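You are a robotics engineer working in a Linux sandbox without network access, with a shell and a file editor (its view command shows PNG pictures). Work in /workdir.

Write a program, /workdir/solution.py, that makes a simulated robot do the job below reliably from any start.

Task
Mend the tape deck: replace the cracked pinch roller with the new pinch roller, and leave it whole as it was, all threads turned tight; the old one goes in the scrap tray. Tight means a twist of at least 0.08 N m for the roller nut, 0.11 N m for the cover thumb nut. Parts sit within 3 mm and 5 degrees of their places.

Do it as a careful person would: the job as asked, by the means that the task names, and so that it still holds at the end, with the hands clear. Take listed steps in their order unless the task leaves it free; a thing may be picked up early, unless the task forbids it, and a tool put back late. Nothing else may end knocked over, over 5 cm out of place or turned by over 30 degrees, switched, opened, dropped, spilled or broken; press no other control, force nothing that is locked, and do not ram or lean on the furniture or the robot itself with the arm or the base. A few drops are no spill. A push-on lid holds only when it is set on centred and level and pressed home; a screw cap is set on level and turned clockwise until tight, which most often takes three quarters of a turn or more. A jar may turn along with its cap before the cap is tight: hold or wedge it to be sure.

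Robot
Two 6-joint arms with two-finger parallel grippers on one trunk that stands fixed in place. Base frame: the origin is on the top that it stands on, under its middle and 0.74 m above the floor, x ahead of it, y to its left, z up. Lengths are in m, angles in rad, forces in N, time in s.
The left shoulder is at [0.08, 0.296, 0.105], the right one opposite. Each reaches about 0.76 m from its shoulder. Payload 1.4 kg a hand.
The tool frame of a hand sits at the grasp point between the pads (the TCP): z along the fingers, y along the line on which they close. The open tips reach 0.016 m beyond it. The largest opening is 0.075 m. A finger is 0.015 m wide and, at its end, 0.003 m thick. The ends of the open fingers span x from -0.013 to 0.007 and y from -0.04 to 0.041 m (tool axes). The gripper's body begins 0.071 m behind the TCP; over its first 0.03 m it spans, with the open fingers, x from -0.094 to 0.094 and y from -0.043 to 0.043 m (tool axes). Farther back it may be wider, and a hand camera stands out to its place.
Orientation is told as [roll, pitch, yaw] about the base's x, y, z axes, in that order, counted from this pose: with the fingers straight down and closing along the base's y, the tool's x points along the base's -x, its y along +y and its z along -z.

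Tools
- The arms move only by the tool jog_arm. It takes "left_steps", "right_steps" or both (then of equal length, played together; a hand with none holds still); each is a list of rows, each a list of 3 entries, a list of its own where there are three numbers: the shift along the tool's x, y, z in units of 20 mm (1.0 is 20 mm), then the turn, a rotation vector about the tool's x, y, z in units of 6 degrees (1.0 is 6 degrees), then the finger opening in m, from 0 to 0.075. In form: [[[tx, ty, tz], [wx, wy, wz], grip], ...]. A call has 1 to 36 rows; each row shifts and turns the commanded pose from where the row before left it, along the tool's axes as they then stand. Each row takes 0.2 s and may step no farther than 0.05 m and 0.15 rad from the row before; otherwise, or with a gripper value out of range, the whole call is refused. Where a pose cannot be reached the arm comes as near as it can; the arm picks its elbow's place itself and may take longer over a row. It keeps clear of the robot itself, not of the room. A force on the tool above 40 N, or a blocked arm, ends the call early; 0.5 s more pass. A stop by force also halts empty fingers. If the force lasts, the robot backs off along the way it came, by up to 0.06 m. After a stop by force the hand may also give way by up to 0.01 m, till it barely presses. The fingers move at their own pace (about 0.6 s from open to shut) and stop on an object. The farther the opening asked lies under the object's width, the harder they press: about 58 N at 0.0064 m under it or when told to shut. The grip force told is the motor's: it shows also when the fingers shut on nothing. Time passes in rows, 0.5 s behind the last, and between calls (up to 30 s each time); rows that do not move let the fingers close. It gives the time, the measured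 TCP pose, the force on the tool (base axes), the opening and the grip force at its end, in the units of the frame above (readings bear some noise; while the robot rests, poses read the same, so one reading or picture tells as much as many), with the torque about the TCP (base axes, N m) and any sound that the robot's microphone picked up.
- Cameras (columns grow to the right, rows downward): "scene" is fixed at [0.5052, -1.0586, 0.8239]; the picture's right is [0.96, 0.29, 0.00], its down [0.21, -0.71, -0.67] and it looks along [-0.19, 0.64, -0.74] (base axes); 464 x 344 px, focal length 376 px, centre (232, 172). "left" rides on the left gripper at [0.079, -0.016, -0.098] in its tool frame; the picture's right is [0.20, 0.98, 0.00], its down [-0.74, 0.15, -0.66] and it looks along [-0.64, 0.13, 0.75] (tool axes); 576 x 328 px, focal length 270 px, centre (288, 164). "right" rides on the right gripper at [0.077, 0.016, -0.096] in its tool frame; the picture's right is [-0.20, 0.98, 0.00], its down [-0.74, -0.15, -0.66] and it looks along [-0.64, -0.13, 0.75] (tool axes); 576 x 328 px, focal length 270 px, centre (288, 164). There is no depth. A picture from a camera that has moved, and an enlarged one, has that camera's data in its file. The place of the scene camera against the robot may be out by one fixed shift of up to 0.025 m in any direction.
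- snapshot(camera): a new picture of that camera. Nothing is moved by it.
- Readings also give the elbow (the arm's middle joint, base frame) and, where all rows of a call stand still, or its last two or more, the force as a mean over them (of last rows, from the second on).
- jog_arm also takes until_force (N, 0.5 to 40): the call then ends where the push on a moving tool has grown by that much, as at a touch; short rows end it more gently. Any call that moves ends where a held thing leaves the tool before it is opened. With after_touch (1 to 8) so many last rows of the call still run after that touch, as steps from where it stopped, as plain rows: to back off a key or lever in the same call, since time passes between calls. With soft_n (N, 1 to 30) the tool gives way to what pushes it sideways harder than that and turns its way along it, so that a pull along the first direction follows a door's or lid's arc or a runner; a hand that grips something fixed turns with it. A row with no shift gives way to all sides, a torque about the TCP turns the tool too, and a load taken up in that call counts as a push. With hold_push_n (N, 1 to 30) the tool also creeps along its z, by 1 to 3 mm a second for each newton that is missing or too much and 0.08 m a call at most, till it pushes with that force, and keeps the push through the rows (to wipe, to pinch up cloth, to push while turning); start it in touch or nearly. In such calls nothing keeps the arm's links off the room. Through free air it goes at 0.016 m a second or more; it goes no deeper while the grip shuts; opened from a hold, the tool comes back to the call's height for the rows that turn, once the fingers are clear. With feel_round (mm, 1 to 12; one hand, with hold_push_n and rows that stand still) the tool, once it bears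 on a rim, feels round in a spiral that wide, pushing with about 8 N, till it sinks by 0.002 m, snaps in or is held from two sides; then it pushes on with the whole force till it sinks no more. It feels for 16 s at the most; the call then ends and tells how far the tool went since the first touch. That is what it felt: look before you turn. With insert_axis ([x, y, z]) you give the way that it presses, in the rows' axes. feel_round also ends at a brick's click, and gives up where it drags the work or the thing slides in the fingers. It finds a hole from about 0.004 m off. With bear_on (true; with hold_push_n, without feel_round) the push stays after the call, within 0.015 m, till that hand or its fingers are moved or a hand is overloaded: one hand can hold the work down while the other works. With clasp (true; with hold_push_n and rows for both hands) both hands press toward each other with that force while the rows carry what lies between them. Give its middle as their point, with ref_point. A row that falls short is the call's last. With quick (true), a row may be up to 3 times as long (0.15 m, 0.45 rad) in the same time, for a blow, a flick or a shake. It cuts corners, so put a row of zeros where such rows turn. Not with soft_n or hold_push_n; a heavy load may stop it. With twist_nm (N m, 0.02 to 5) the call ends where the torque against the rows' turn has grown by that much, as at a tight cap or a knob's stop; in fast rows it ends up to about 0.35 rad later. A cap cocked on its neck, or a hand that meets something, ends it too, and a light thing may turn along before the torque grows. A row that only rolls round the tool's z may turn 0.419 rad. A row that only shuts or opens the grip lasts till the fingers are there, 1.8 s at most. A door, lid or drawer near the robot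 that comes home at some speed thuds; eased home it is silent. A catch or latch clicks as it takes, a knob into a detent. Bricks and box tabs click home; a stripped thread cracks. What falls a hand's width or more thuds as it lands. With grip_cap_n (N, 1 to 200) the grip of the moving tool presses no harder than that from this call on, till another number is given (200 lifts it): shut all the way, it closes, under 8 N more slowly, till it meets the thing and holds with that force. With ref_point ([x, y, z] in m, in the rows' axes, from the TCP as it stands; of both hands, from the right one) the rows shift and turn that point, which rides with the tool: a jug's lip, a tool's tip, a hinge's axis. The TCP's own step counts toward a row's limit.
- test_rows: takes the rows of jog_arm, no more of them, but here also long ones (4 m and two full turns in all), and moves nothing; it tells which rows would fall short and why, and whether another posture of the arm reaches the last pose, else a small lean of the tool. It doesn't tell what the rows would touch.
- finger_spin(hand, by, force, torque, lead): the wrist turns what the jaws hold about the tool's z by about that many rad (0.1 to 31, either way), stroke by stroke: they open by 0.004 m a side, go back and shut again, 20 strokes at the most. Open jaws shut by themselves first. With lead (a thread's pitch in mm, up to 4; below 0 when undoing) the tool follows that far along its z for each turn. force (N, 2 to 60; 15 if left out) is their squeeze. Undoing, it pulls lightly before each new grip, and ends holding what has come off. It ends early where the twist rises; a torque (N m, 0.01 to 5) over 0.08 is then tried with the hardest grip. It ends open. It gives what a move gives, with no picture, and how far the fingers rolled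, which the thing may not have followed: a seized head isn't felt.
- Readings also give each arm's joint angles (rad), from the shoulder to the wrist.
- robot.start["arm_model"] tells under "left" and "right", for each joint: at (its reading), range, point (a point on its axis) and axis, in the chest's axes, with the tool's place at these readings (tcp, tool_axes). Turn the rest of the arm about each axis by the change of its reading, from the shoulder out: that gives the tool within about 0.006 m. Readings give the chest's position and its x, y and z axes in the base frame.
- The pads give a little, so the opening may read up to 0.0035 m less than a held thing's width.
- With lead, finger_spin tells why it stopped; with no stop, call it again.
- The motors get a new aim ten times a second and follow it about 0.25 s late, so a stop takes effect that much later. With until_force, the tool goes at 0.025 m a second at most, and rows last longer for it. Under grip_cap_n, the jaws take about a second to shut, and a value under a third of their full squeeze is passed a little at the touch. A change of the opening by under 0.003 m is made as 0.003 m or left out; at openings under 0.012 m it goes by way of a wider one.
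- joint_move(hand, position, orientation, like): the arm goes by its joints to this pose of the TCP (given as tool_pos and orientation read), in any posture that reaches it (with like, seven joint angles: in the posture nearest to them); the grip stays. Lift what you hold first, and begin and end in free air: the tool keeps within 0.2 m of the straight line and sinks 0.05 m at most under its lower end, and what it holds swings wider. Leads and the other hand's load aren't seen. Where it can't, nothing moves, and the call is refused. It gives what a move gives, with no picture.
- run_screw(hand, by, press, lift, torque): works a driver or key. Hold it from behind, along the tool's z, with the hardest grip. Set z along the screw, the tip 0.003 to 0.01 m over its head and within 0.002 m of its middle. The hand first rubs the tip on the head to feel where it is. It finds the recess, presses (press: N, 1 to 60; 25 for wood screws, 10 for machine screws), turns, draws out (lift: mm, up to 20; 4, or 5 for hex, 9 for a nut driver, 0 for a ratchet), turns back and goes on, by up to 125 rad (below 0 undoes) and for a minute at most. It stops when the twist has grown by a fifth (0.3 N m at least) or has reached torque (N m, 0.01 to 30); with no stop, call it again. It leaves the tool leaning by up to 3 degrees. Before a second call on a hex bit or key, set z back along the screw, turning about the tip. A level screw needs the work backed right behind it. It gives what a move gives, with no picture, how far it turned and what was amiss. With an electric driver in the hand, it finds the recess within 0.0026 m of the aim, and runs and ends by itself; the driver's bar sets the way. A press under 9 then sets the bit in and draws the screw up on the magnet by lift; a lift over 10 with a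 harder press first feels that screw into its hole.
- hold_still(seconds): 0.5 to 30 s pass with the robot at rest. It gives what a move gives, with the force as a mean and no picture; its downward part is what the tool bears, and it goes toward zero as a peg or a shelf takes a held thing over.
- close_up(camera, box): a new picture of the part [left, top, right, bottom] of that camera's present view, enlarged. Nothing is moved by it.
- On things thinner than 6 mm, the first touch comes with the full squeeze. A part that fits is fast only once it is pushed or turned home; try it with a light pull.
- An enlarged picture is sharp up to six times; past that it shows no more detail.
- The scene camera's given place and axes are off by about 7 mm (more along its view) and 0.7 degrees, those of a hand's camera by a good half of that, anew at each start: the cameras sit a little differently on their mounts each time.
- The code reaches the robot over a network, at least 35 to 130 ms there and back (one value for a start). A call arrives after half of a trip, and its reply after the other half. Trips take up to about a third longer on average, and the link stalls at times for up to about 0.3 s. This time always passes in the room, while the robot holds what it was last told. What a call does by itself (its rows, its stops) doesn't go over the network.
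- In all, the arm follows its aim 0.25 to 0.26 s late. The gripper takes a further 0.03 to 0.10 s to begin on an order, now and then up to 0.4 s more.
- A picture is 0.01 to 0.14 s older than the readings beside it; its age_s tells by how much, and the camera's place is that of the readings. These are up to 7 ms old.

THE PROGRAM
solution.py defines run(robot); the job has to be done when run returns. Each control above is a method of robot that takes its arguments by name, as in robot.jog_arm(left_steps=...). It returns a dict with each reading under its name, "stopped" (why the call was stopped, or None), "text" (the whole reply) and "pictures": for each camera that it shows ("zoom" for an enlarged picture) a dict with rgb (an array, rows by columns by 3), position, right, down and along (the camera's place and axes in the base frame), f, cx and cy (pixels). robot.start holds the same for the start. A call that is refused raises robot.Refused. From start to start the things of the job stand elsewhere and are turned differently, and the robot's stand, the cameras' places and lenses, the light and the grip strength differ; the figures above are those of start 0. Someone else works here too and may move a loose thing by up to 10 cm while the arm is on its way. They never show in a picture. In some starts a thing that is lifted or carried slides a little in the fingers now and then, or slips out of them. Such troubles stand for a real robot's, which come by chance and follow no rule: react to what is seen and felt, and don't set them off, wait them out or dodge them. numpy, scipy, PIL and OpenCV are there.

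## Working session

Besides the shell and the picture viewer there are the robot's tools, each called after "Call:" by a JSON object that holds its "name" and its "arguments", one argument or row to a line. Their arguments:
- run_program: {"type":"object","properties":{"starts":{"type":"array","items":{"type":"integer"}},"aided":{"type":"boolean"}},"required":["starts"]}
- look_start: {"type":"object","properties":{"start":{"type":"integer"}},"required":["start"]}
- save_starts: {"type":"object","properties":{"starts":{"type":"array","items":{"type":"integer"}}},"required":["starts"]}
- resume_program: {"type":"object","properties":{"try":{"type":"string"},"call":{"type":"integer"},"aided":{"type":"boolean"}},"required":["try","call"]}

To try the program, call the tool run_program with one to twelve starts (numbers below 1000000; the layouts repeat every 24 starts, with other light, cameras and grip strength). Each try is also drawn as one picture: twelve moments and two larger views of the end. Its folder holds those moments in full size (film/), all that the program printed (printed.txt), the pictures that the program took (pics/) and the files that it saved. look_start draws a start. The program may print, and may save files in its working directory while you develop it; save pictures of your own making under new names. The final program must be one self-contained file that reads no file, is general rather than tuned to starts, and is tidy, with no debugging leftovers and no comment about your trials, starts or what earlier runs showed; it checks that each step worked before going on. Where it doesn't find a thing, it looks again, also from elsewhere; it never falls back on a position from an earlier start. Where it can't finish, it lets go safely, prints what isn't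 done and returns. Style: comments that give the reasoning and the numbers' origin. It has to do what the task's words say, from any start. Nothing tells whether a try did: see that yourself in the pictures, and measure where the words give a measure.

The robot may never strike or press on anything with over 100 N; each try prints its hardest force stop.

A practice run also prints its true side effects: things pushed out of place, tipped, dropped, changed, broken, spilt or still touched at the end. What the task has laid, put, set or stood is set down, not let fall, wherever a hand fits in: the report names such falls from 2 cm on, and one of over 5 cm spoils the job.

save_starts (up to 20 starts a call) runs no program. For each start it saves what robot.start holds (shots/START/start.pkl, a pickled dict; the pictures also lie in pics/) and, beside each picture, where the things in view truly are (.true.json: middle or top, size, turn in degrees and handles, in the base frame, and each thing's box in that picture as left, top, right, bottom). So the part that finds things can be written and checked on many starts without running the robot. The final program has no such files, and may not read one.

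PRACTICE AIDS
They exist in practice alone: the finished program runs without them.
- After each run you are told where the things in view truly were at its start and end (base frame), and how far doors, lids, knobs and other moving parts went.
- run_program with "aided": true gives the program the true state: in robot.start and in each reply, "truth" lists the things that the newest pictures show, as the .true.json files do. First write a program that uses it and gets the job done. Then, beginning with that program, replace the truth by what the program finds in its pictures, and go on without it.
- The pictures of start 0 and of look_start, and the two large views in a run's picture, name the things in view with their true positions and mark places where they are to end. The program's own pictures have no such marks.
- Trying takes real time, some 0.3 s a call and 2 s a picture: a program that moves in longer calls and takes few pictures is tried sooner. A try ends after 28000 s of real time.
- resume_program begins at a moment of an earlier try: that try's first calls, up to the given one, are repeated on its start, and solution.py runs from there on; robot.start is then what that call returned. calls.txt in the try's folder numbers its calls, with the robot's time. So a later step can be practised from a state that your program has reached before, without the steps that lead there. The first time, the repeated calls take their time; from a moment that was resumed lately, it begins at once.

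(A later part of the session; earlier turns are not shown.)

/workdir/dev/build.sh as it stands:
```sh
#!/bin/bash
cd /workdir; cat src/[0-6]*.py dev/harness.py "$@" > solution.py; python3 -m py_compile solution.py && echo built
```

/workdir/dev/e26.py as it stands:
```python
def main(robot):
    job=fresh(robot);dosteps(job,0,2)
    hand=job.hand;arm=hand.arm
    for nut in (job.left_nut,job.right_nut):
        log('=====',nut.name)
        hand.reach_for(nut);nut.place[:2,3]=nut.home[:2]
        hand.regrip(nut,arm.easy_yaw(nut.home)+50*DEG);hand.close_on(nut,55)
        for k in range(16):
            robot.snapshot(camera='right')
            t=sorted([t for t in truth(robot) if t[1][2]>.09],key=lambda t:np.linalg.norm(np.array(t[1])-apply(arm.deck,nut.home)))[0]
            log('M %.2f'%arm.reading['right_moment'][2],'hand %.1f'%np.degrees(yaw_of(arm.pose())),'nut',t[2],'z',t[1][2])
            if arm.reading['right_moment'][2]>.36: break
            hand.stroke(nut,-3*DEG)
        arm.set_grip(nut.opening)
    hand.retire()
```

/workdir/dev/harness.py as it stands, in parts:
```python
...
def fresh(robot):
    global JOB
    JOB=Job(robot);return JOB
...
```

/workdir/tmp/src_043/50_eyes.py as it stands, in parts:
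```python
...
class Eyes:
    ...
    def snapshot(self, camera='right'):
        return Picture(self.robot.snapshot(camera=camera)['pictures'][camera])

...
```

View /workdir/tmp/a.png

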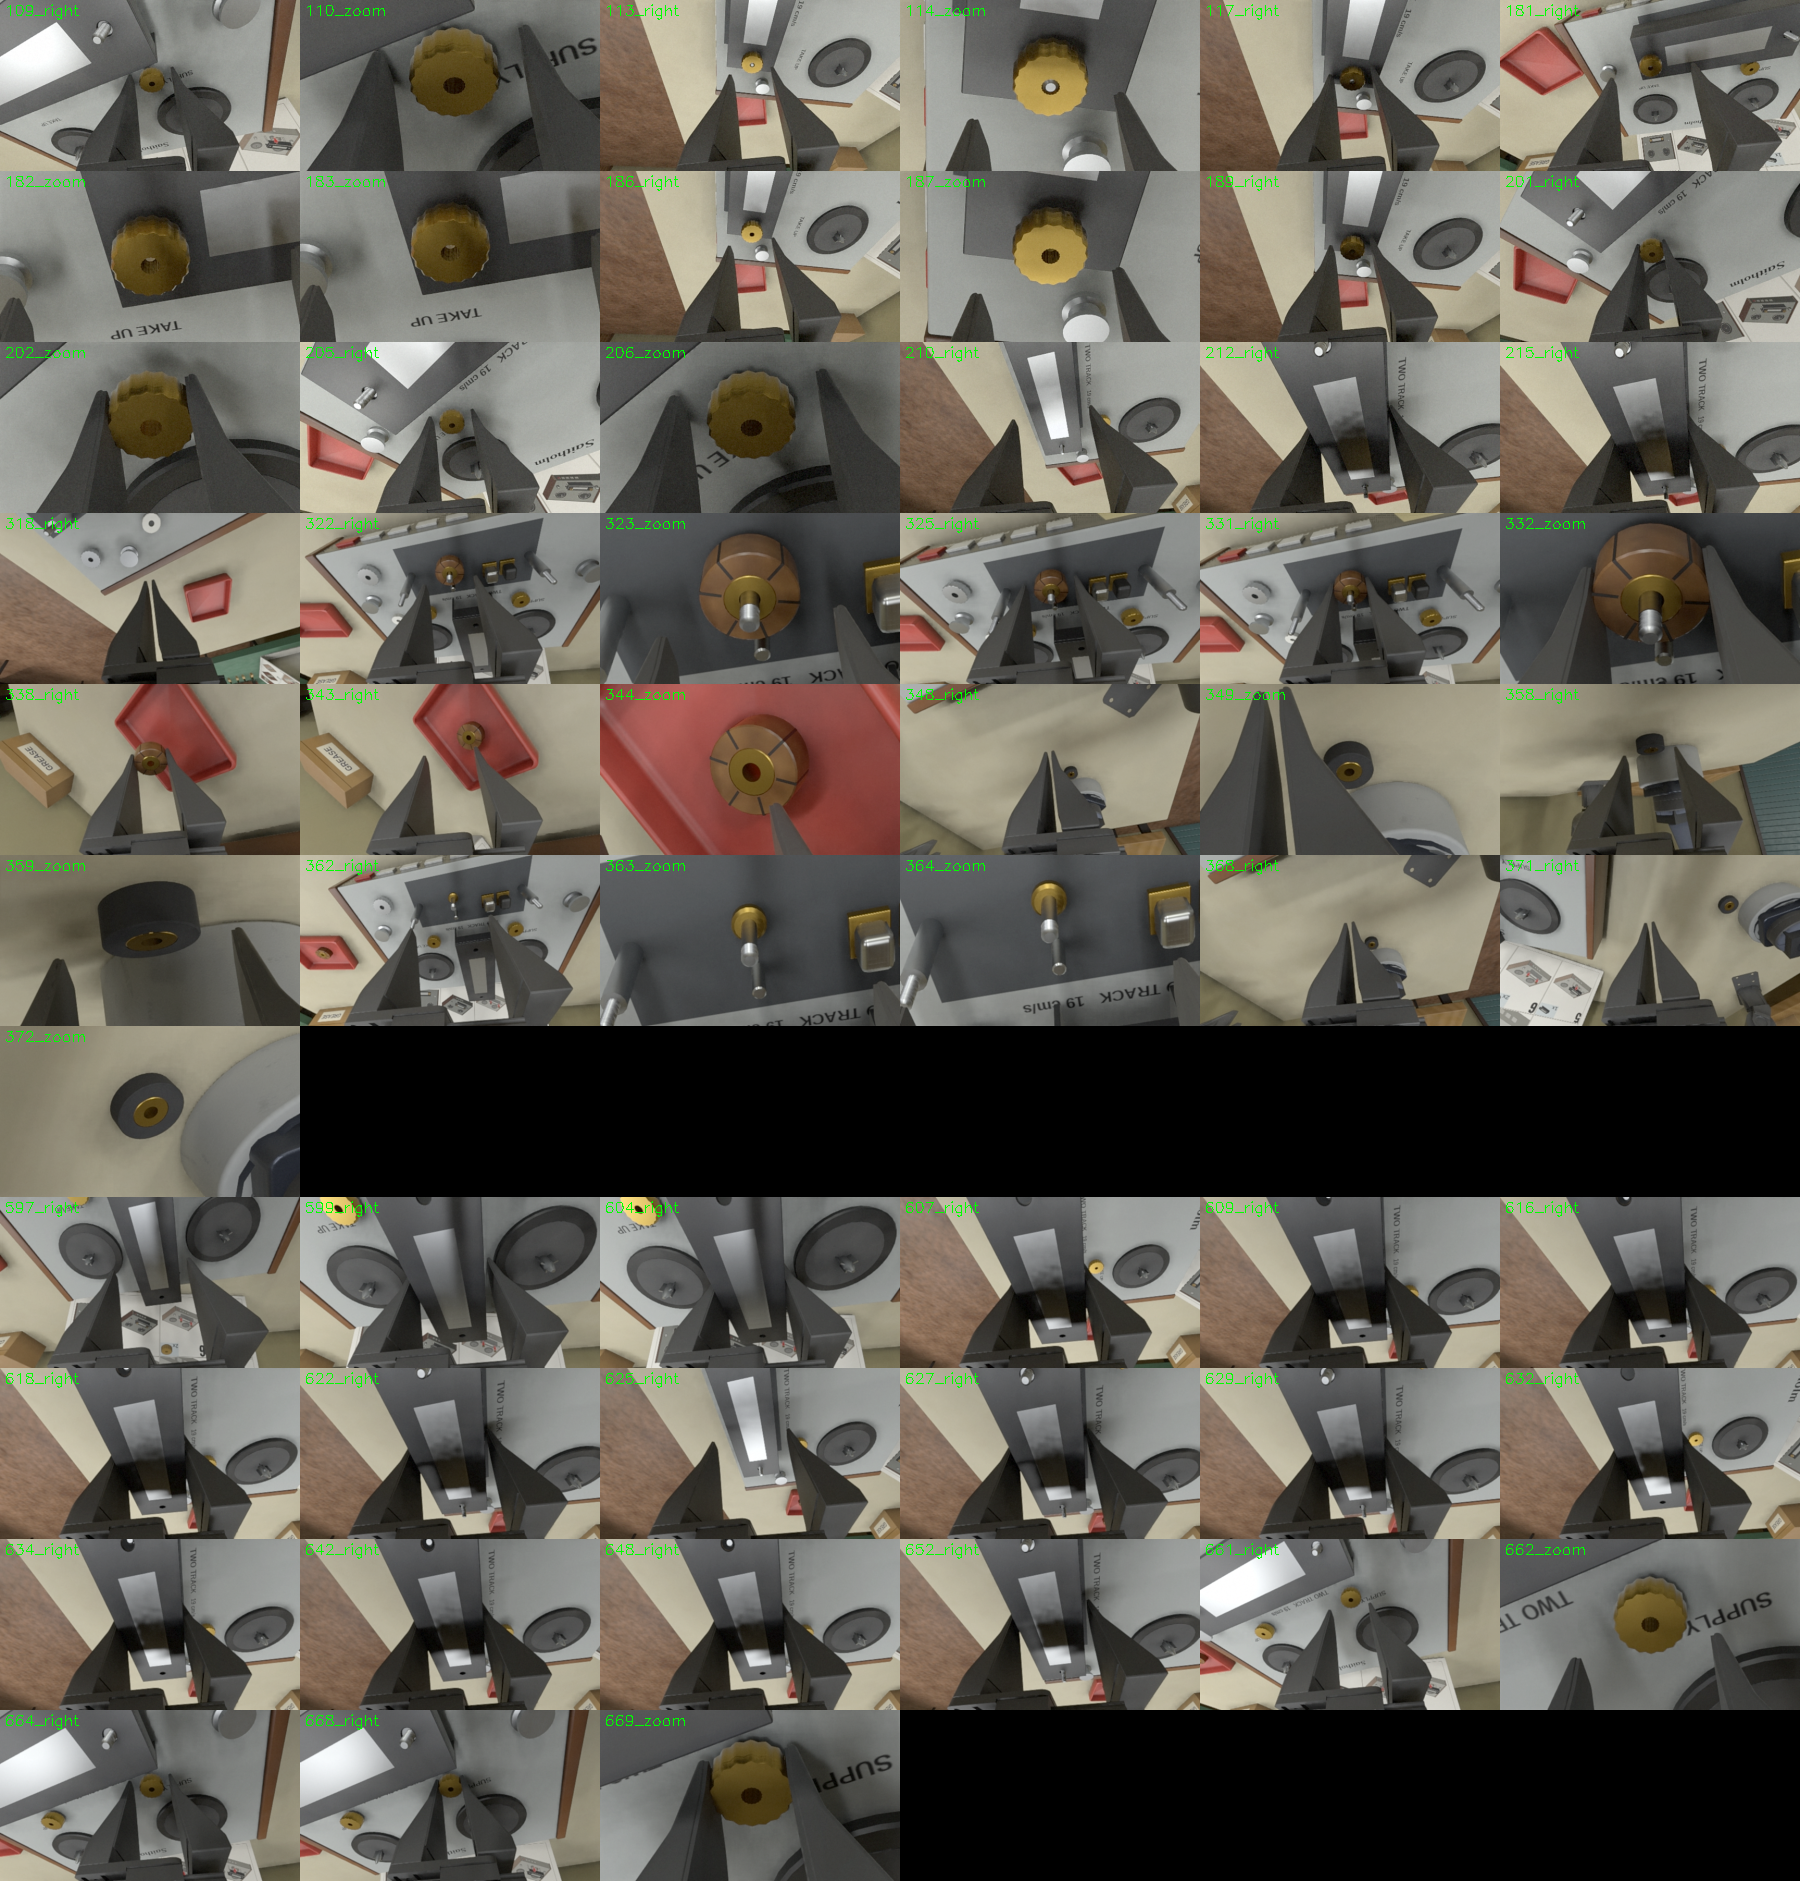

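View /workdir/tmp/b.png

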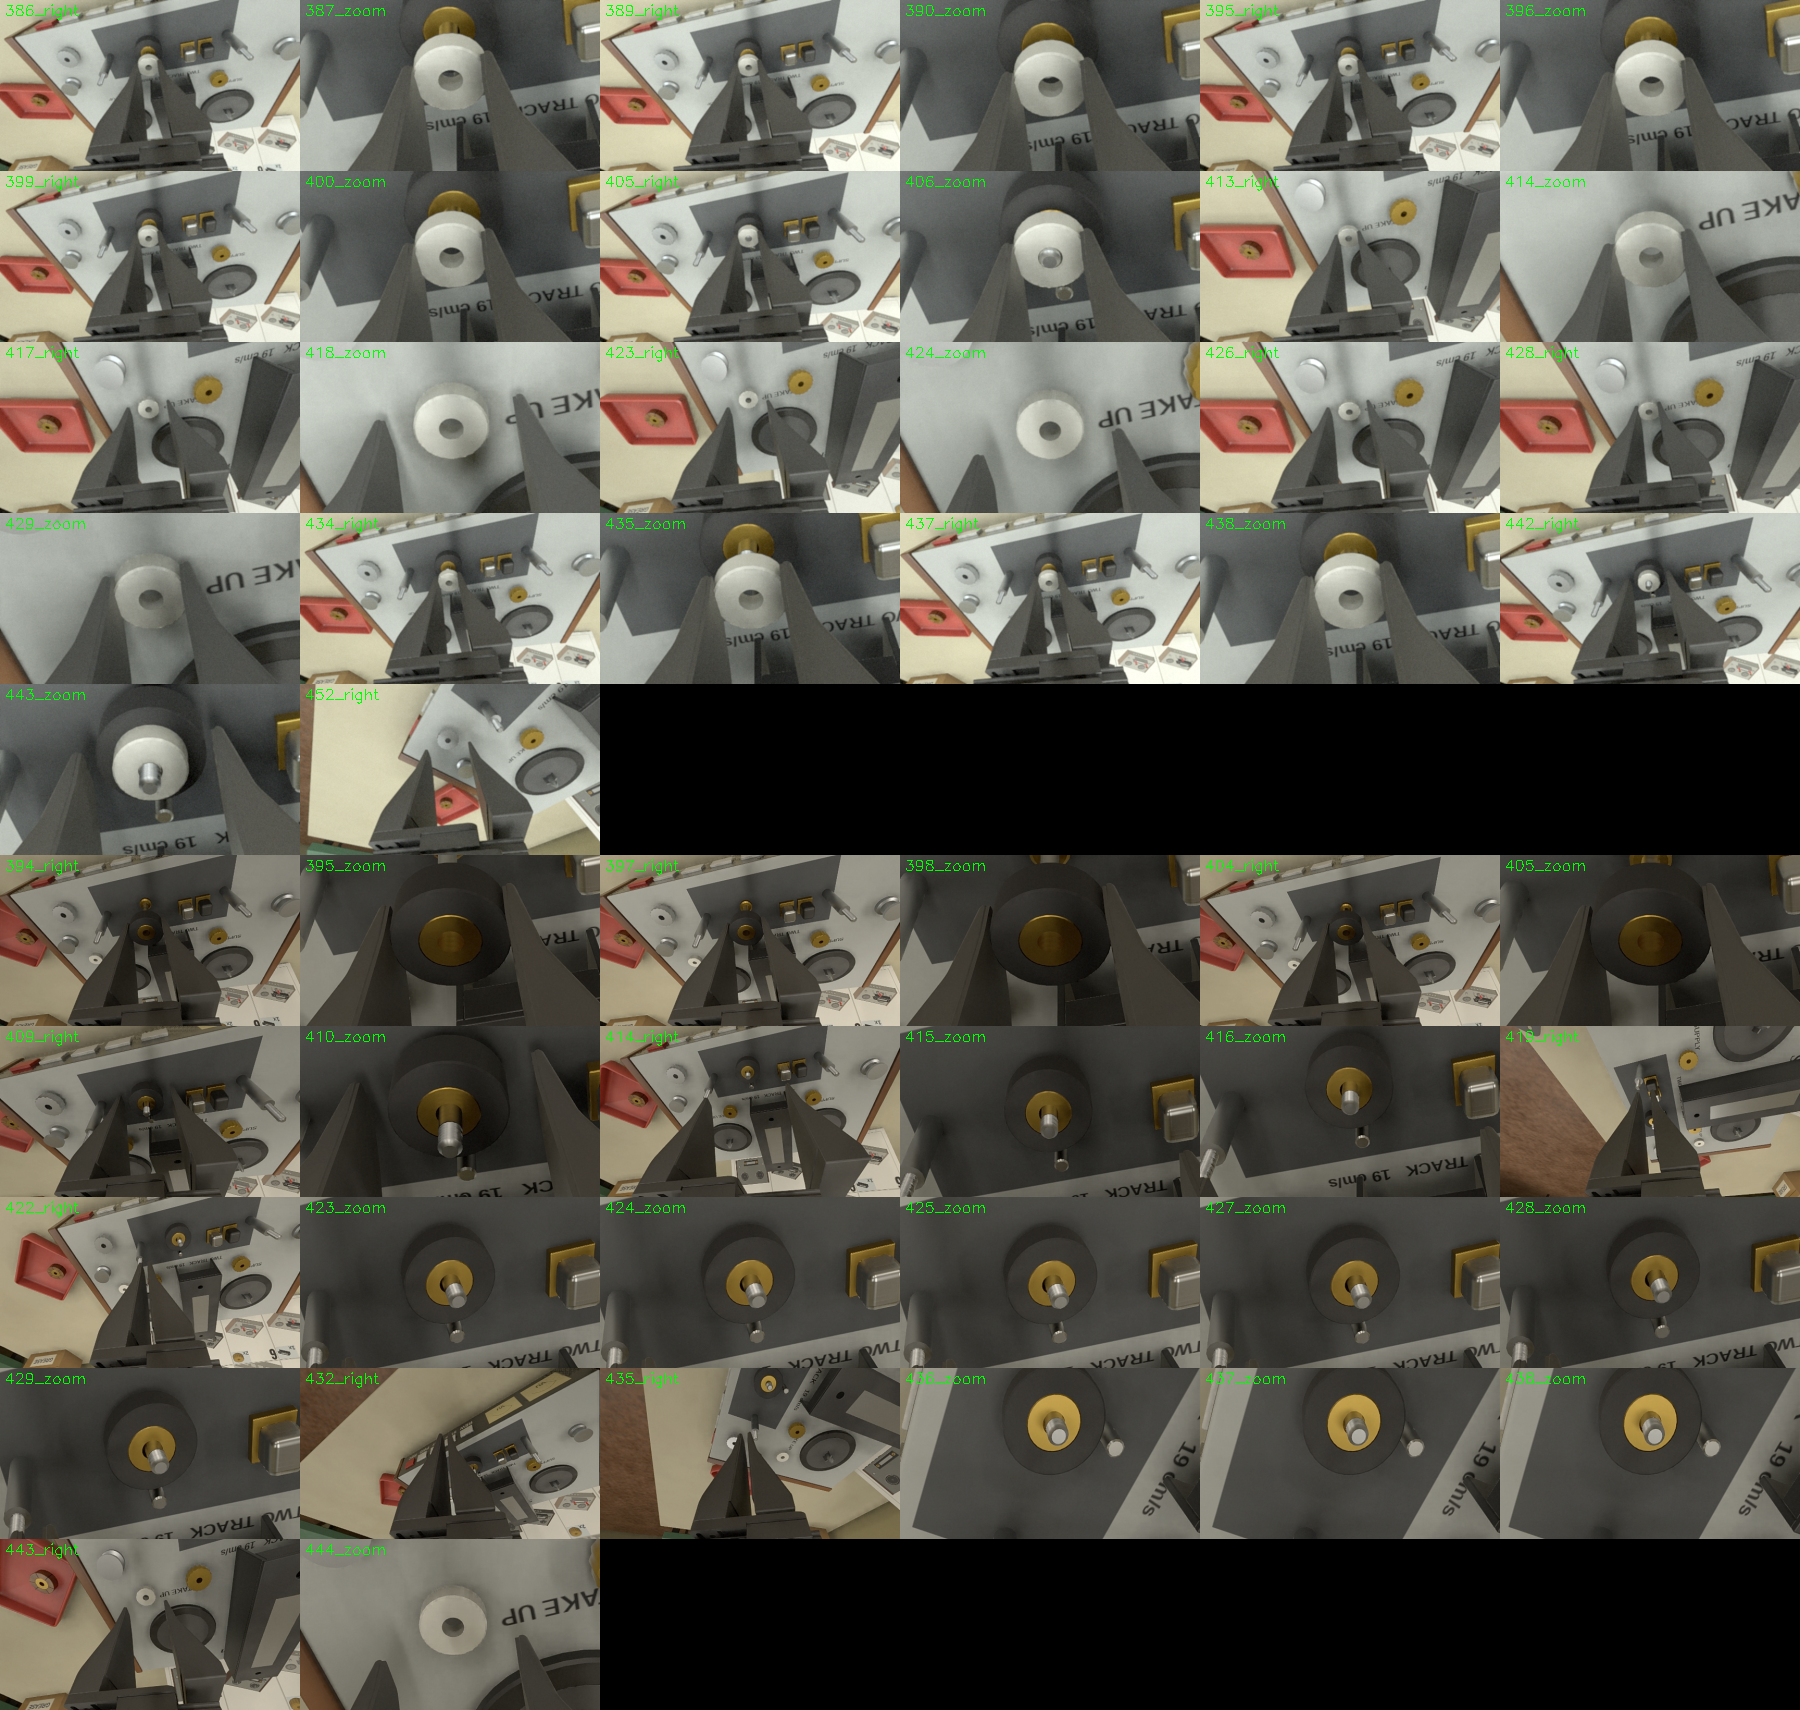

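```bash
cd /workdir && sed -n '/^class Eyes/,$p' src/50_eyes.py; sed -n '/^class Picture/,/^class TopView/p' src/20_edges.py
```

```text
class Eyes:
    """Finds the hand's true pose over the deck, and the loose things, in the hand camera's pictures."""
    ANYHOW = np.repeat([3 * MM, 10 * DEG], 3)       # how far a guess may be out for a thing that lies askew
    PERCHES = np.arange(77, 102, 8) * MM            # heights at which a ring may lodge among the heads and posts

    def __init__(self, robot, arm, cover, rings):
        self.robot, self.arm, self.cover, self.rings = robot, arm, cover, rings
        # The pose of the tool in the camera's axes: as told at first, then as the fingers show.
        self.tool_view = inverse(Picture(robot.start['pictures']['right']).camera) @ read_pose(robot.start)
        self.picture = None

    def snapshot(self, camera='right'):
        return Picture(self.robot.snapshot(camera=camera)['pictures'][camera])

    def close_up(self, view, point, zoom):
        half = self.picture.size / zoom / 2
        middle = np.clip(self.picture.project(view, point), half, self.picture.size - half)
        corners = np.round(np.r_[middle - half, middle + half]).astype(int).tolist()
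        return Picture(self.robot.close_up(camera='right', box=corners)['pictures']['zoom'])

    def view(self):
        return self.tool_view @ inverse(self.arm.pose())

    def hand_mask(self, picture):
        return picture.mask(self.tool_view, hand_solids(self.arm.opening))

    def pose_of(self, thing):
        return thing.place if thing.held is None else self.arm.pose() @ thing.held

    def solids(self, but=None):
        return [apply(self.pose_of(thing), thing.solid) for thing in (self.cover, *self.rings)
                if thing is not but and self.pose_of(thing) is not None]

    def fit_fingers(self):
        """The camera sits up to 12 mm and half a degree off its told place; the fingers show where."""
        self.picture = self.snapshot()
        samples, pose = finger_outline(self.arm.opening), self.tool_view
        for picture, reaches in ((self.picture, (16, 10, 6, 4, 2)), (self.close_up(pose, (0, 0, 0), 2.6), (5, 3, 2))):
            fit = Fit(picture, np.eye(4), pose, lambda view: samples[picture.shows(view, samples[:, :3])],
                      [6 * MM] * 3 + [0.25 * DEG] * 3, reaches)
            pose = fit.pose
        log('fingers %.2f' % fit.share, inverse(pose)[:3, 3] / MM)  # DEV
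        if fit.share > 0.7:
            self.tool_view = pose
        return fit.share > 0.7

    def track(self, spread, reaches):
        """Fits the deck in the picture, from the arm's idea of its pose. Gives the fit and the true pose."""
        picture, tool = self.picture, self.arm.pose()
        hand_mask, solids = self.hand_mask(picture), FIXTURES + self.solids()
        # The deck is fitted as a body that turns about the place of the fingertips.
        pivot = frame(tool[:3, 3])

        def outline(pivot_view):
            deck_view = pivot_view @ inverse(pivot)
            samples = deck_outline(inverse(deck_view)[:3, 3])
            samples = samples[picture.shows(deck_view, samples[:, :3], hand_mask | picture.mask(deck_view, solids))]
            samples[:, :3] -= pivot[:3, 3]
            return samples

        fit = Fit(picture, self.view(), pivot, outline, np.repeat(spread, 3), reaches)
        return fit, pivot @ inverse(fit.pose) @ tool

    def look(self, refit=False):
        """Takes a picture and corrects the arm's idea of its pose by what it shows of the deck."""
        self.picture = self.snapshot()
        fit, tool = self.track((2 * MM, 0.6 * DEG), (6, 4, 2.5, 1.5))
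        log('  look %.2f %d' % (fit.share, fit.count), difference(tool, self.arm.pose())[:3] / MM, (difference(tool, self.arm.pose())[3:] / DEG).round(1))  # DEV
        good = fit.share > 0.7 and fit.count > 20
        if good:
            self.arm.learn(tool, refit and fit.count > 70)
        return good

    def catch_deck(self, tries, least_count):
        """The same from a rough idea, by fits from guesses ever farther off. At first the wrist's
        joints are out by up to 6 degrees, and the scene camera's idea of the deck by up to 70 mm."""
        arm, chance, share, seen = self.arm, np.random.default_rng(0), 0, None
        self.picture, correction = self.snapshot(), arm.correction
        for k in range(tries):
            reach = min(20 + 0.3 * k, 90) * MM
            arm.correction = correction + chance.uniform(-1, 1, 6) * [reach, reach, 0, *[3 * DEG] * 3] * (k > 0)
            fit, tool = self.track((20 * MM, 5 * DEG), (16, 14, 10, 8, 6, 4, 2.5, 1.5))
            arm.correction = correction
            if fit.share > share and fit.count > least_count:
                share, seen = fit.share, tool
            # A wrong fit finds up to two thirds of the edges, and one that is 3 mm out up to 0.8:
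            # so for a while a better one is hoped for.
            if share > max(0.9 - 0.004 * k, 0.78):
                log('  caught %d %.2f %d' % (k, share, fit.count), difference(seen, arm.pose())[:3] / MM, (difference(seen, arm.pose())[3:] / DEG).round(1))  # DEV
                arm.learn(seen, True)
                return True
        log('  missed %.2f' % share)  # DEV
        return False

    def enlarge(self, thing, view):
        """A close-up of the latest picture on a thing, unless it is big in it anyway."""
        zoom = np.min(self.picture.size / (np.ptp(self.picture.project(view, thing.face[:, :3]), axis=0) + 30))
        return self.close_up(view, (0, 0, thing.height), min(zoom, 3.5)) if zoom > 1.5 else self.picture

    def fit(self, thing, world, guess, spread, picture=None):
        """Fits a thing in a close-up; world is the view of its pose's frame."""
        picture = picture or self.enlarge(thing, world @ guess)
        hidden = self.hand_mask(picture)

        def outline(view):
            samples = thing.outline(inverse(view)[:3, 3], spread is self.ANYHOW)
            return samples[picture.shows(view, samples[:, :3], hidden)]

        pixel = np.linalg.norm(apply(world @ guess, (0, 0, 0))) / picture.focal
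        reaches = np.maximum(np.array([3, 2, 1.2, 0.8, 0.8]) * MM / pixel, 2)
        fit = Fit(picture, world, guess, outline, spread, reaches, least_contrast=5)
        # A wrong fit finds under a third of the edges; on a shiny nut a right one may find only half.
        fit.picture, fit.good = picture, fit.share > 0.45 and fit.count > 0.3 * len(thing.face)
        log('  fit', thing.name, '%.2f %d/%d' % (fit.share, fit.count, len(thing.face)), fit.pose[:3, 3] / MM, 'd', difference(fit.pose, guess)[:3] / MM, (difference(fit.pose, guess)[3:] / DEG).round(1), 'tilt %.0f' % (tilt_of(fit.pose) / DEG) if spread is self.ANYHOW else '')  # DEV
        return fit

    def best_fit(self, thing, guesses, spread):
        picture = self.enlarge(thing, self.view() @ guesses[0])
        fits = [self.fit(thing, self.view(), guess, spread, picture) for guess in guesses]
        return max(fits, key=lambda fit: fit.count)

    def measure(self, thing, *guesses, least_share=0):
        """Refines where a thing stands, from the best of the guesses; tells whether it is there."""
        # Heights on the deck are known; the table's is known less well, so far from the deck.
        rise = 0.2 * MM if guesses[0][2, 3] > 0.05 else 3 * MM
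        spread = self.ANYHOW if thing.askew else [3 * MM, 3 * MM, rise, 0.05 * DEG, 0.05 * DEG, 3 * DEG]
        fit = self.best_fit(thing, guesses, spread)
        good = fit.good and fit.share > least_share
        if good:
            thing.place = fit.pose
        return good

    def gauge(self, thing, heights):
        """Finds how high a thing sits on its pin, near one of the heights; tells whether it is there."""
        yaw = 0 if thing is self.cover else heading(thing.place)
        guesses = [level((*thing.home[:2], height), yaw) for height in heights]
        fit = self.best_fit(thing, guesses, [0.4 * MM, 0.4 * MM, 3 * MM, 1e-3, 1e-3, 1 * DEG])
        good = fit.good and np.linalg.norm(fit.pose[:2, 3] - thing.home[:2]) < 2 * MM
        if good:
            thing.place = fit.pose
        return good

    def measure_held(self, thing):
        """Checks how a thing sits in the fingers, and takes it in if it has slid."""
        fit = self.fit(thing, self.tool_view, thing.held, [2 * MM, 2 * MM, 0.2 * MM, 0.1 * DEG, 0.1 * DEG, 2 * DEG])
        # Between flat pads it can only shift along them, mostly downwards, and pivot about the closing line.
        spread, picture = [1 * MM, 0.5 * MM, 4 * MM, 0.3 * DEG, 4 * DEG, 1 * DEG], fit.picture
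        if not fit.good or np.linalg.norm(difference(fit.pose, thing.held)[:3]) > 0.6 * MM:
            slid = self.fit(thing, self.tool_view, thing.held, spread, picture)
            fit = slid if slid.count > 0.9 * fit.count else fit
        if not fit.good:
            guesses = [nudged(thing.held, np.array([0, 0, slide * MM, 0, pivot * DEG, 0]))
                       for slide, pivot in product(range(-4, 21, 4), range(-24, 25, 8))]
            fits = [self.fit(thing, self.tool_view, guess, spread, picture) for guess in guesses]
            # A small ring is mistaken more easily than the cover, half of which may lie in the hand's shadow.
            sure = [far for far in fits if far.share > (0.48 if thing is self.cover else 0.6)]
            fit = max([fit, *sure], key=lambda fit: fit.count)
        if fit.good:
            thing.held = fit.pose
        return fit.good

    def screened(self, thing):
        """Whether the cover stands between the camera and a ring."""
        cover, eye = Solid(self.cover.corners()), inverse(self.view())[:3, 3]
        ray = np.linspace(apply(thing.place, thing.middle), eye)
        return thing is not self.cover and min(cover.beyond(point[None]) for point in ray) < thing.radius() / 2

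    def floors(self, points, thing):
        """The height on which a thing would stand at each point; -1 where something else stands."""
        x, y = np.abs(points[..., 0]) / MM, points[..., 1] / MM
        floors = np.select([np.hypot(x - 88, y - 138) < 43, (x < 181) & (y > -46) & (y < 221), (x < 330) & (y > 250)],
                           [REEL_TOP * MM, DECK_TOP * MM, -1], 0)
        if thing is not self.cover:
            inside = np.all(np.abs(apply(inverse(self.cover.place), points)[..., :2]) < [0.086, 0.028], axis=-1)
            floors[inside] = self.cover.top()[2]
            for solid in (*KNOBS, *self.solids(but=thing)[1:]):
                near = np.linalg.norm(points[..., :2] - solid[:, :2].mean(0), axis=-1) < 0.018
                floors[near & (floors < solid[:, 2].max())] = -1
        return floors

    def storeys(self):
        return 0, DECK_TOP * MM, REEL_TOP * MM, self.cover.top()[2]

    def search(self, thing, centre, reach, allowed=anywhere):
        """Looks for a thing that stands at centre's height; gives the score and the pose."""
        view, hidden = self.view(), self.hand_mask(self.picture)
        if centre[2] < 0.05:
            hidden |= self.picture.mask(view, [DECK_SOLID])
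        size = np.abs(thing.face[:, :2]).max()
        top = TopView(self.picture, view, centre + [0, 0, thing.height], reach + size, 1 * MM, hidden)
        free = (np.linalg.norm((top.points - centre)[..., :2], axis=2) < reach) & allowed(top.points)
        score, pose = top.find(thing.face, thing.yaws, free)
        log('  search', thing.name, '%.2f' % score, pose[:3, 3] / MM)  # DEV
        # Both ends of the cover look alike: it is taken to lie nearly the way it did.
        yaw = 0 if thing.place is None else heading(thing.place)
        if len(thing.yaws) > 1:
            yaw += wrapped(2 * (heading(pose) - yaw)) / 2
        return score, level(pose[:3, 3] - [0, 0, thing.height], yaw)

    def search_floors(self, thing, middle):
        """The score and the pose of the best find on each floor, the best first."""
        finds = [self.search(thing, np.r_[middle, height], 0.26, lambda points: self.floors(points, thing) == height)
                 for height in self.storeys()]
        return sorted(finds, key=lambda find: -find[0])

    def rummage(self, thing, ways, picture, hidden, spot, reach, cell, allowed=anywhere):
        """The score and the pose for each of the ways in which a fallen thing may lie near a level pose."""
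        centre = apply(spot, (0, 0, 0.7 * thing.height))
        top = TopView(picture, self.view(), centre, reach + thing.radius() + 0.018, cell, hidden)
        free = top.seen & (np.abs(top.points - centre).max(axis=2) <= reach) & allowed(top.points)
        poses = [spot @ way for way in ways] if free.any() else []
        return [top.find_body(thing.outline(apply(inverse(pose), top.eye), True), pose, free) for pose in poses]

    def suspects(self, ring, middle):
        """The likeliest spots in the picture at which a ring lies, however it does. It is sought patch
        by patch, for its look changes across the picture."""
        view, ways, finds = self.view(), list(ring.lying(propped=False)), []
        solids = (DECK_SOLID, *KNOBS, *self.solids(but=ring))
        for height in (*self.storeys(), *self.PERCHES):
            floor = height if height in self.storeys() else DECK_TOP * MM

            def allowed(points):
                among_heads = np.all(np.abs(points[..., :2]) < [0.08, 0.037], axis=2)
                return (self.floors(points, ring) == floor) & (among_heads | (height == floor))

            taller = [solid for solid in solids if solid[:, 2].max() > floor + 3 * MM]
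            hidden = self.hand_mask(self.picture) | self.picture.mask(view, taller, margin=1)
            for step in product(np.linspace(-0.15, 0.15, 11), repeat=2):
                if np.hypot(*step) < 0.16:
                    spot = level((*(middle + step), height))
                    patch = self.rummage(ring, ways, self.picture, hidden, spot, 0.015, 1 * MM, allowed)
                    score, pose = max(patch, key=lambda find: find[0], default=(0, None))
                    if score > 0.5:     # a ring that shows well scores 0.6 to 0.9
                        finds.append((score, level((*apply(pose, ring.middle)[:2], height))))
        log('  suspects', [('%.2f' % score, spot[:3, 3] / MM) for score, spot in sorted(finds, key=lambda find: -find[0])[:6]])  # DEV
        return [spot for _, spot in sorted(finds, key=lambda find: -find[0])[:4]]

    def nearer(self, pose, height):
        """The pose moved up by the height, along the line of sight."""
        ray = inverse(self.view())[:3, 3] - pose[:3, 3]
        return frame(ray * height / ray[2]) @ pose

    def examine(self, thing, spots):
        """Finds how a fallen thing lies near one of the spots; tells whether it is there."""
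        picture = self.enlarge(thing, self.view() @ spots[len(spots) // 2])
        hidden, ways, cell = self.hand_mask(picture), list(thing.lying(propped=True)), 0.005 * thing.radius() ** 0.5
        finds = [find for spot in spots for find in self.rummage(thing, ways, picture, hidden, spot, 8 * MM, cell)]
        finds.sort(key=lambda find: -find[0])
        fits = [self.fit(thing, self.view(), pose, self.ANYHOW, picture) for _, pose in finds[:12 + 2 * len(spots)]]
        # With so much freedom, a wrong fit finds up to 0.6 of the edges, and more on another ring.
        others = [Solid(corners) for corners in (*KNOBS, *self.solids(but=thing))]
        fits = [fit for fit in fits if fit.share > 0.65 and fit.count > 0.6 * len(thing.face)
                and all(other.beyond(apply(fit.pose, [thing.middle])) > 1 * MM for other in others)]
        if not fits:
            return False
        pose = max(fits, key=lambda fit: fit.count * fit.share).pose
        x, y, z = pose[:3, 3]
        floor, = self.floors(pose[None, :3, 3], thing)
        even = tilt_of(pose) * thing.radius() < 2.2 * MM        # a standing ring seems to tilt by up to 6 degrees
        thing.place, thing.askew = level((x, y, floor), heading(pose)), False
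        if thing.overhangs_pin(pose):
            stands = even and self.gauge(thing, thing.pin_heights())
        else:
            stands = even and abs(z - floor) < 5 * MM
        if not stands:
            thing.place, thing.askew = pose, True
        log('  EXAMINED', thing.name, 'askew' if thing.askew else 'stands', apply(pose, thing.middle) / MM, 'tilt %.0f' % (tilt_of(pose) / DEG))  # DEV
        return True

    def search_tray(self, centre, reach):
        """The score and the pose of a red oblong on the table: up to 1 for its inside and 1 for around it."""
        view = self.view()
        hidden = self.hand_mask(self.picture) | self.picture.mask(view, [DECK_SOLID, *self.solids()])
        top = TopView(self.picture, view, np.r_[centre[:2], 0.014], reach + 0.09, 3 * MM, hidden)
        # Its red is over 1.8 times its green in any light; the table's is under 1.3 times.
        red = np.where(top.colour[..., 0] > 1.55 * top.colour[..., 1], 1.0, -1.0)[..., None] * top.seen[..., None]

        def score_map(pose):
            return (top.scores(red, apply(pose, TRAY_INSIDE), np.ones((len(TRAY_INSIDE), 1)))
                    - top.scores(red, apply(pose, TRAY_AROUND), np.ones((len(TRAY_AROUND), 1))))

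        near = np.linalg.norm(top.points[..., :2] - centre[:2], axis=2) < reach
        score, pose = top.best(score_map, np.arange(0, 180, 6) * DEG, near)
        log('  tray %.2f' % score, pose[:3, 3] / MM, '%.0f' % (heading(pose) / DEG))  # DEV
        return score, raised(pose, TRAY_FLOOR - pose[2, 3])
class Picture:
    """A picture with its lens. A view is the pose of some thing in the camera's axes."""

    def __init__(self, data):
        self.rgb = data['rgb']
        self.size = np.array(self.rgb.shape[1::-1])
        self.focal = data['f']
        self.centre = np.array([data['cx'], data['cy']]) - 0.5      # pixel centres are whole numbers here
        axes = np.array([data['right'], data['down'], data['along']]).T
        self.camera = frame(data['position'], Rotation.from_matrix(axes).as_matrix())
        # A lens blurs light, not grey values: edges lie true only once the gamma is undone.
        self.light = cv2.GaussianBlur((self.rgb.astype(np.float32) / 255) ** 2.2, (0, 0), 0.7)

    def project(self, view, points):
        seen = apply(view, points)
        return self.focal * seen[..., :2] / np.maximum(seen[..., 2:], 0.005) + self.centre

    def mask(self, view, solids, margin=3):
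        """The pixels that convex solids (arrays of corners) cover."""
        covered = np.zeros(self.rgb.shape[:2], np.uint8)
        for corners in solids:
            if apply(view, corners)[:, 2].min() > 0.005:
                hull = cv2.convexHull(np.round(self.project(view, corners)).astype(np.int32))
                cv2.fillConvexPoly(covered, hull, 1)
                cv2.polylines(covered, [hull], True, 1, 2 * margin)
        return covered > 0

    def shows(self, view, points, hidden=None):
        pixels = np.round(self.project(view, points)).astype(int)
        inside = np.all((pixels > 3) & (pixels < self.size - 4), axis=1) & (apply(view, points)[:, 2] > 0.02)
        if hidden is not None:
            inside[inside] = ~hidden[pixels[inside, 1], pixels[inside, 0]]
        return inside

    def normals(self, view, outline):
        """The samples' pixels and their outward normals in the picture."""
        pixels = self.project(view, outline[:, :3])
        along = self.project(view, outline[:, :3] + 1e-4 * outline[:, 3:6]) - pixels
        out = self.project(view, outline[:, :3] + 1e-4 * outline[:, 6:9]) - pixels
        normals = along[:, ::-1] * [1, -1] / (np.linalg.norm(along, axis=1, keepdims=True) + 1e-12)
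        return pixels, normals * np.where(np.sum(normals * out, axis=1) < 0, -1, 1)[:, None]

    def sample(self, image, pixels):
        pixels = pixels.astype(np.float32)
        return cv2.remap(image, pixels[..., 0], pixels[..., 1], cv2.INTER_LINEAR, borderMode=cv2.BORDER_REPLICATE)

    def edges(self, pixels, normals, polarity, reach):
        """Offset along each normal to the best edge within reach, and its contrast in grey values."""
        offsets = np.arange(-reach - 1.5, reach + 1.51, 0.5)
        grid = pixels[:, None] + offsets[None, :, None] * normals[:, None]
        side = (normals[:, ::-1] * [1, -1])[:, None]
        profile = sum(self.sample(self.light, grid + k * side) for k in (-1.5, 0, 1.5)) / 3
        rise, offsets = profile[:, 4:] - profile[:, :-4], offsets[2:-2]
        slope = np.where(polarity[:, None] * rise.sum(2) < 0, 0, np.linalg.norm(rise, axis=2))
        brightness = (profile[:, 4:] + profile[:, :-4]).mean(2) / 2 + 0.01
        contrast = (slope * 255 / 2.2 * brightness ** (1 / 2.2 - 1))[:, 1:-1]
        contrast *= (slope[:, 1:-1] >= slope[:, :-2]) & (slope[:, 1:-1] >= slope[:, 2:])
        best = np.argmax(contrast * (1 - 0.5 * (offsets[1:-1] / (reach + 1)) ** 2), axis=1)
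        rows = np.arange(len(best))
        a, b, c = (slope[rows, best + k] for k in range(3))
        peak = np.clip(0.5 * (a - c) / np.minimum(a - 2 * b + c, -1e-9), -1, 1)
        return offsets[best + 1] + 0.5 * peak, contrast[rows, best]


class Fit:
    """Moves a body, by edges in a picture, from a guessed pose to its true one.

    world is the view of the frame in which the pose counts; outline(view) gives the body's
    visible samples; spread is how far the guess may be out (x, y, z and three turns).
    """

    def __init__(self, picture, world, guess, outline, spread, reaches, least_contrast=10):
        self.pose, self.share, self.count = guess, 0.0, 0
        prior = np.diag(1 / np.asarray(spread, float) ** 2)
        for reach in reaches:
            samples = outline(world @ self.pose)
            if len(samples) < 6:
                self.share, self.count = 0.0, 0
                return
            pixels, normals = picture.normals(world @ self.pose, samples)
            offsets, contrast = picture.edges(pixels, normals, samples[:, 9], reach)
            found = contrast > least_contrast
            goals, normals, points = (pixels + offsets[:, None] * normals)[found], normals[found], samples[found, :3]
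            scale = max(reach / 5, 0.3)
            for _ in range(5):
                seen = apply(world @ self.pose, points)
                misses = np.sum((goals - picture.project(world @ self.pose, points)) * normals, axis=1)
                pull = np.c_[normals, -np.sum(normals * seen[:, :2], axis=1) / seen[:, 2]]
                pull = (pull * picture.focal / seen[:, 2:]) @ world[:3, :3]
                jacobian = np.c_[pull, np.cross(points @ self.pose[:3, :3].T, pull)]
                # Cauchy weights; neighbouring samples err alike, so each counts for a quarter.
                weighted = jacobian.T / (4 * (scale ** 2 + misses ** 2))
                step = np.linalg.solve(weighted @ jacobian + prior,
                                       weighted @ misses - prior @ difference(self.pose, guess))
                self.pose = nudged(self.pose, step)
            self.count = int(np.sum(np.abs(misses) < 2.5 * scale))
            self.share = self.count / len(samples)


class TopView:
```

Call:
{"name": "resume_program", "arguments": {
  "try": "043_start331",
  "call": 803,
  "aided": true
}}

```text
start 331: the program ran to its end; ended at 1341 s after 0 calls; force stops 0; side effects: none; picture: runs/044_start331/film.png
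truly, at the start (base frame, m): new pinch roller middle [0.139, -0.214, 0.007], turned 49.0 degrees; head cover middle [0.298, -0.38, 0.09], turned -45.0 degrees; cover thumb nut middle [0.249, -0.331, 0.116], turned -45.0 degrees; cover thumb nut middle [0.348, -0.43, 0.117], turned 15.0 degrees; deck scrap top [0.525, -0.553, 0.004], turned -6.0 degrees; tape deck middle [0.361, -0.318, 0.062], turned -45.0 degrees; scrap tray middle [0.525, -0.553, 0.013], turned -6.0 degrees; leaflet middle [0.501, -0.07, 0.133], turned -43.0 degrees
truly, at the end (base frame, m): head cover middle [0.298, -0.38, 0.089], turned -45.0 degrees; cover thumb nut middle [0.249, -0.331, 0.116], turned 86.0 degrees; cover thumb nut middle [0.348, -0.43, 0.116], turned 158.0 degrees; cracked pinch roller middle [0.519, -0.54, 0.011], turned -9.0 degrees; deck scrap top [0.525, -0.553, 0.004], turned -6.0 degrees; tape deck middle [0.361, -0.318, 0.062], turned -45.0 degrees; scrap tray middle [0.525, -0.553, 0.013], turned -6.0 degrees; leaflet middle [0.501, -0.07, 0.133], turned -43.0 degrees
EXC KeyError: 'right'
```

```bash
cd /workdir && python3 - <<'E'
s=open('dev/e26.py').read()
if 'robot.start=dict' not in s:
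    s=s.replace("    job=fresh(robot);","    robot.start=dict(robot.start,pictures=robot.snapshot(camera='right')['pictures'])\n    job=fresh(robot);")
open('dev/e26.py','w').write(s)
E
cat dev/e26.py | head -4; dev/build.sh dev/e26.py
```

```text
def main(robot):
    robot.start=dict(robot.start,pictures=robot.snapshot(camera='right')['pictures'])
    job=fresh(robot);dosteps(job,0,2)
    hand=job.hand;arm=hand.arm
built
```

Call:
{"name": "resume_program", "arguments": {
  "try": "043_start331",
  "call": 803,
  "aided": true
}}

```text
start 331: the program ran to its end; ended at 1440 s after 106 calls; force stops 0; side effects: none; picture: runs/045_start331/film.png
truly, at the start (base frame, m): new pinch roller middle [0.139, -0.214, 0.007], turned 49.0 degrees; head cover middle [0.298, -0.38, 0.09], turned -45.0 degrees; cover thumb nut middle [0.249, -0.331, 0.116], turned -45.0 degrees; cover thumb nut middle [0.348, -0.43, 0.117], turned 15.0 degrees; deck scrap top [0.525, -0.553, 0.004], turned -6.0 degrees; tape deck middle [0.361, -0.318, 0.062], turned -45.0 degrees; scrap tray middle [0.525, -0.553, 0.013], turned -6.0 degrees; leaflet middle [0.501, -0.07, 0.133], turned -43.0 degrees
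truly, at the end (base frame, m): head cover middle [0.298, -0.38, 0.089], turned -45.0 degrees; cover thumb nut middle [0.249, -0.331, 0.116], turned 61.0 degrees; cover thumb nut middle [0.348, -0.43, 0.116], turned 158.0 degrees; cracked pinch roller middle [0.519, -0.54, 0.011], turned -9.0 degrees; deck scrap top [0.525, -0.553, 0.004], turned -6.0 degrees; tape deck middle [0.361, -0.318, 0.062], turned -45.0 degrees; scrap tray middle [0.525, -0.553, 0.013], turned -6.0 degrees; leaflet middle [0.501, -0.07, 0.133], turned -43.0 degrees
```

```bash
cd /workdir && cp tmp/final_043.py solution.py; grep "=====\| M " runs/045_start331/trace.txt | cut -c1-100; grep -n "wrench" src/*.py | cut -c1-220
```

```text
[1 0s] ===== 0 find the deck
[8 1347s] ===== 1 measure the arm against the deck
[20 1361s] ===== left thumb nut
[29 1370s] at left thumb nut err [-0.1  0.4  0.1] yaw 34.2 tilt [ 0.1 -0.2] F -0.3 -0.3 -0.3 M 0.01 
[31 1374s] back err [ 0.1  0.  -1.4] yaw 84.3 tilt [ 0.3 -0.1] F -0.6 -0.4 1.0 M -0.04 -0.02 -0.02 w
[33 1375s] M 0.04 hand 84.3 nut 86.0 z 0.116
[35 1377s] M 0.10 hand 82.5 nut 84.0 z 0.116
[37 1378s] M 0.07 hand 80.4 nut 82.0 z 0.116
[39 1380s] M 0.09 hand 78.4 nut 80.0 z 0.116
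[41 1382s] M 0.05 hand 76.7 nut 79.0 z 0.116
[43 1383s] M 0.11 hand 75.0 nut 77.0 z 0.116
[45 1385s] M 0.10 hand 73.5 nut 75.0 z 0.116
[47 1386s] M 0.16 hand 72.0 nut 74.0 z 0.116
[49 1388s] M 0.10 hand 70.5 nut 72.0 z 0.116
[51 1390s] M 0.06 hand 68.8 nut 71.0 z 0.116
[53 1391s] M 0.13 hand 67.5 nut 69.0 z 0.116
[55 1393s] M 0.11 hand 65.9 nut 68.0 z 0.116
[57 1395s] M 0.12 hand 64.6 nut 66.0 z 0.116
[59 1396s] M 0.15 hand 63.3 nut 65.0 z 0.116
[61 1398s] M 0.14 hand 62.0 nut 64.0 z 0.116
[63 1400s] M 0.15 hand 60.8 nut 62.0 z 0.116
[65 1402s] ===== right thumb nut
[74 1411s] at right thumb nut err [ 0.3  0.3 -0.7] yaw 19.3 tilt [0.4 0.1] F 0.4 -0.2 -0.6 M -0.01 -
[76 1415s] back err [ 0.6 -1.  -1.5] yaw 69.3 tilt [ 0.1 -0.4] F 0.8 0.5 -0.7 M 0.0 0.0 0.0 w 36.7 0
[78 1416s] M -0.03 hand 69.2 nut 159.0 z 0.116
[80 1418s] M 0.05 hand 67.3 nut 159.0 z 0.116
[82 1420s] M 0.06 hand 65.0 nut 159.0 z 0.116
[84 1421s] M 0.06 hand 63.0 nut 159.0 z 0.116
[86 1423s] M 0.09 hand 61.5 nut 159.0 z 0.116
[88 1424s] M 0.19 hand 60.4 nut 159.0 z 0.116
[90 1426s] M 0.31 hand 59.5 nut 159.0 z 0.116
[92 1428s] M 0.36 hand 59.2 nut 159.0 z 0.116
[94 1429s] M 0.33 hand 58.8 nut 159.0 z 0.116
[96 1431s] M 0.30 hand 58.6 nut 159.0 z 0.116
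[98 1433s] M 0.31 hand 58.3 nut 159.0 z 0.116
[100 1434s] M 0.33 hand 58.1 nut 159.0 z 0.116
[102 1436s] M 0.36 hand 57.9 nut 158.0 z 0.116
[104 1438s] M 0.41 hand 57.7 nut 158.0 z 0.116
src/60_job.py:655:            show(arm, 'wrench %.2f' % twists[-1], None, truth(self.robot, nut.name[-9:]))  # DEV
```

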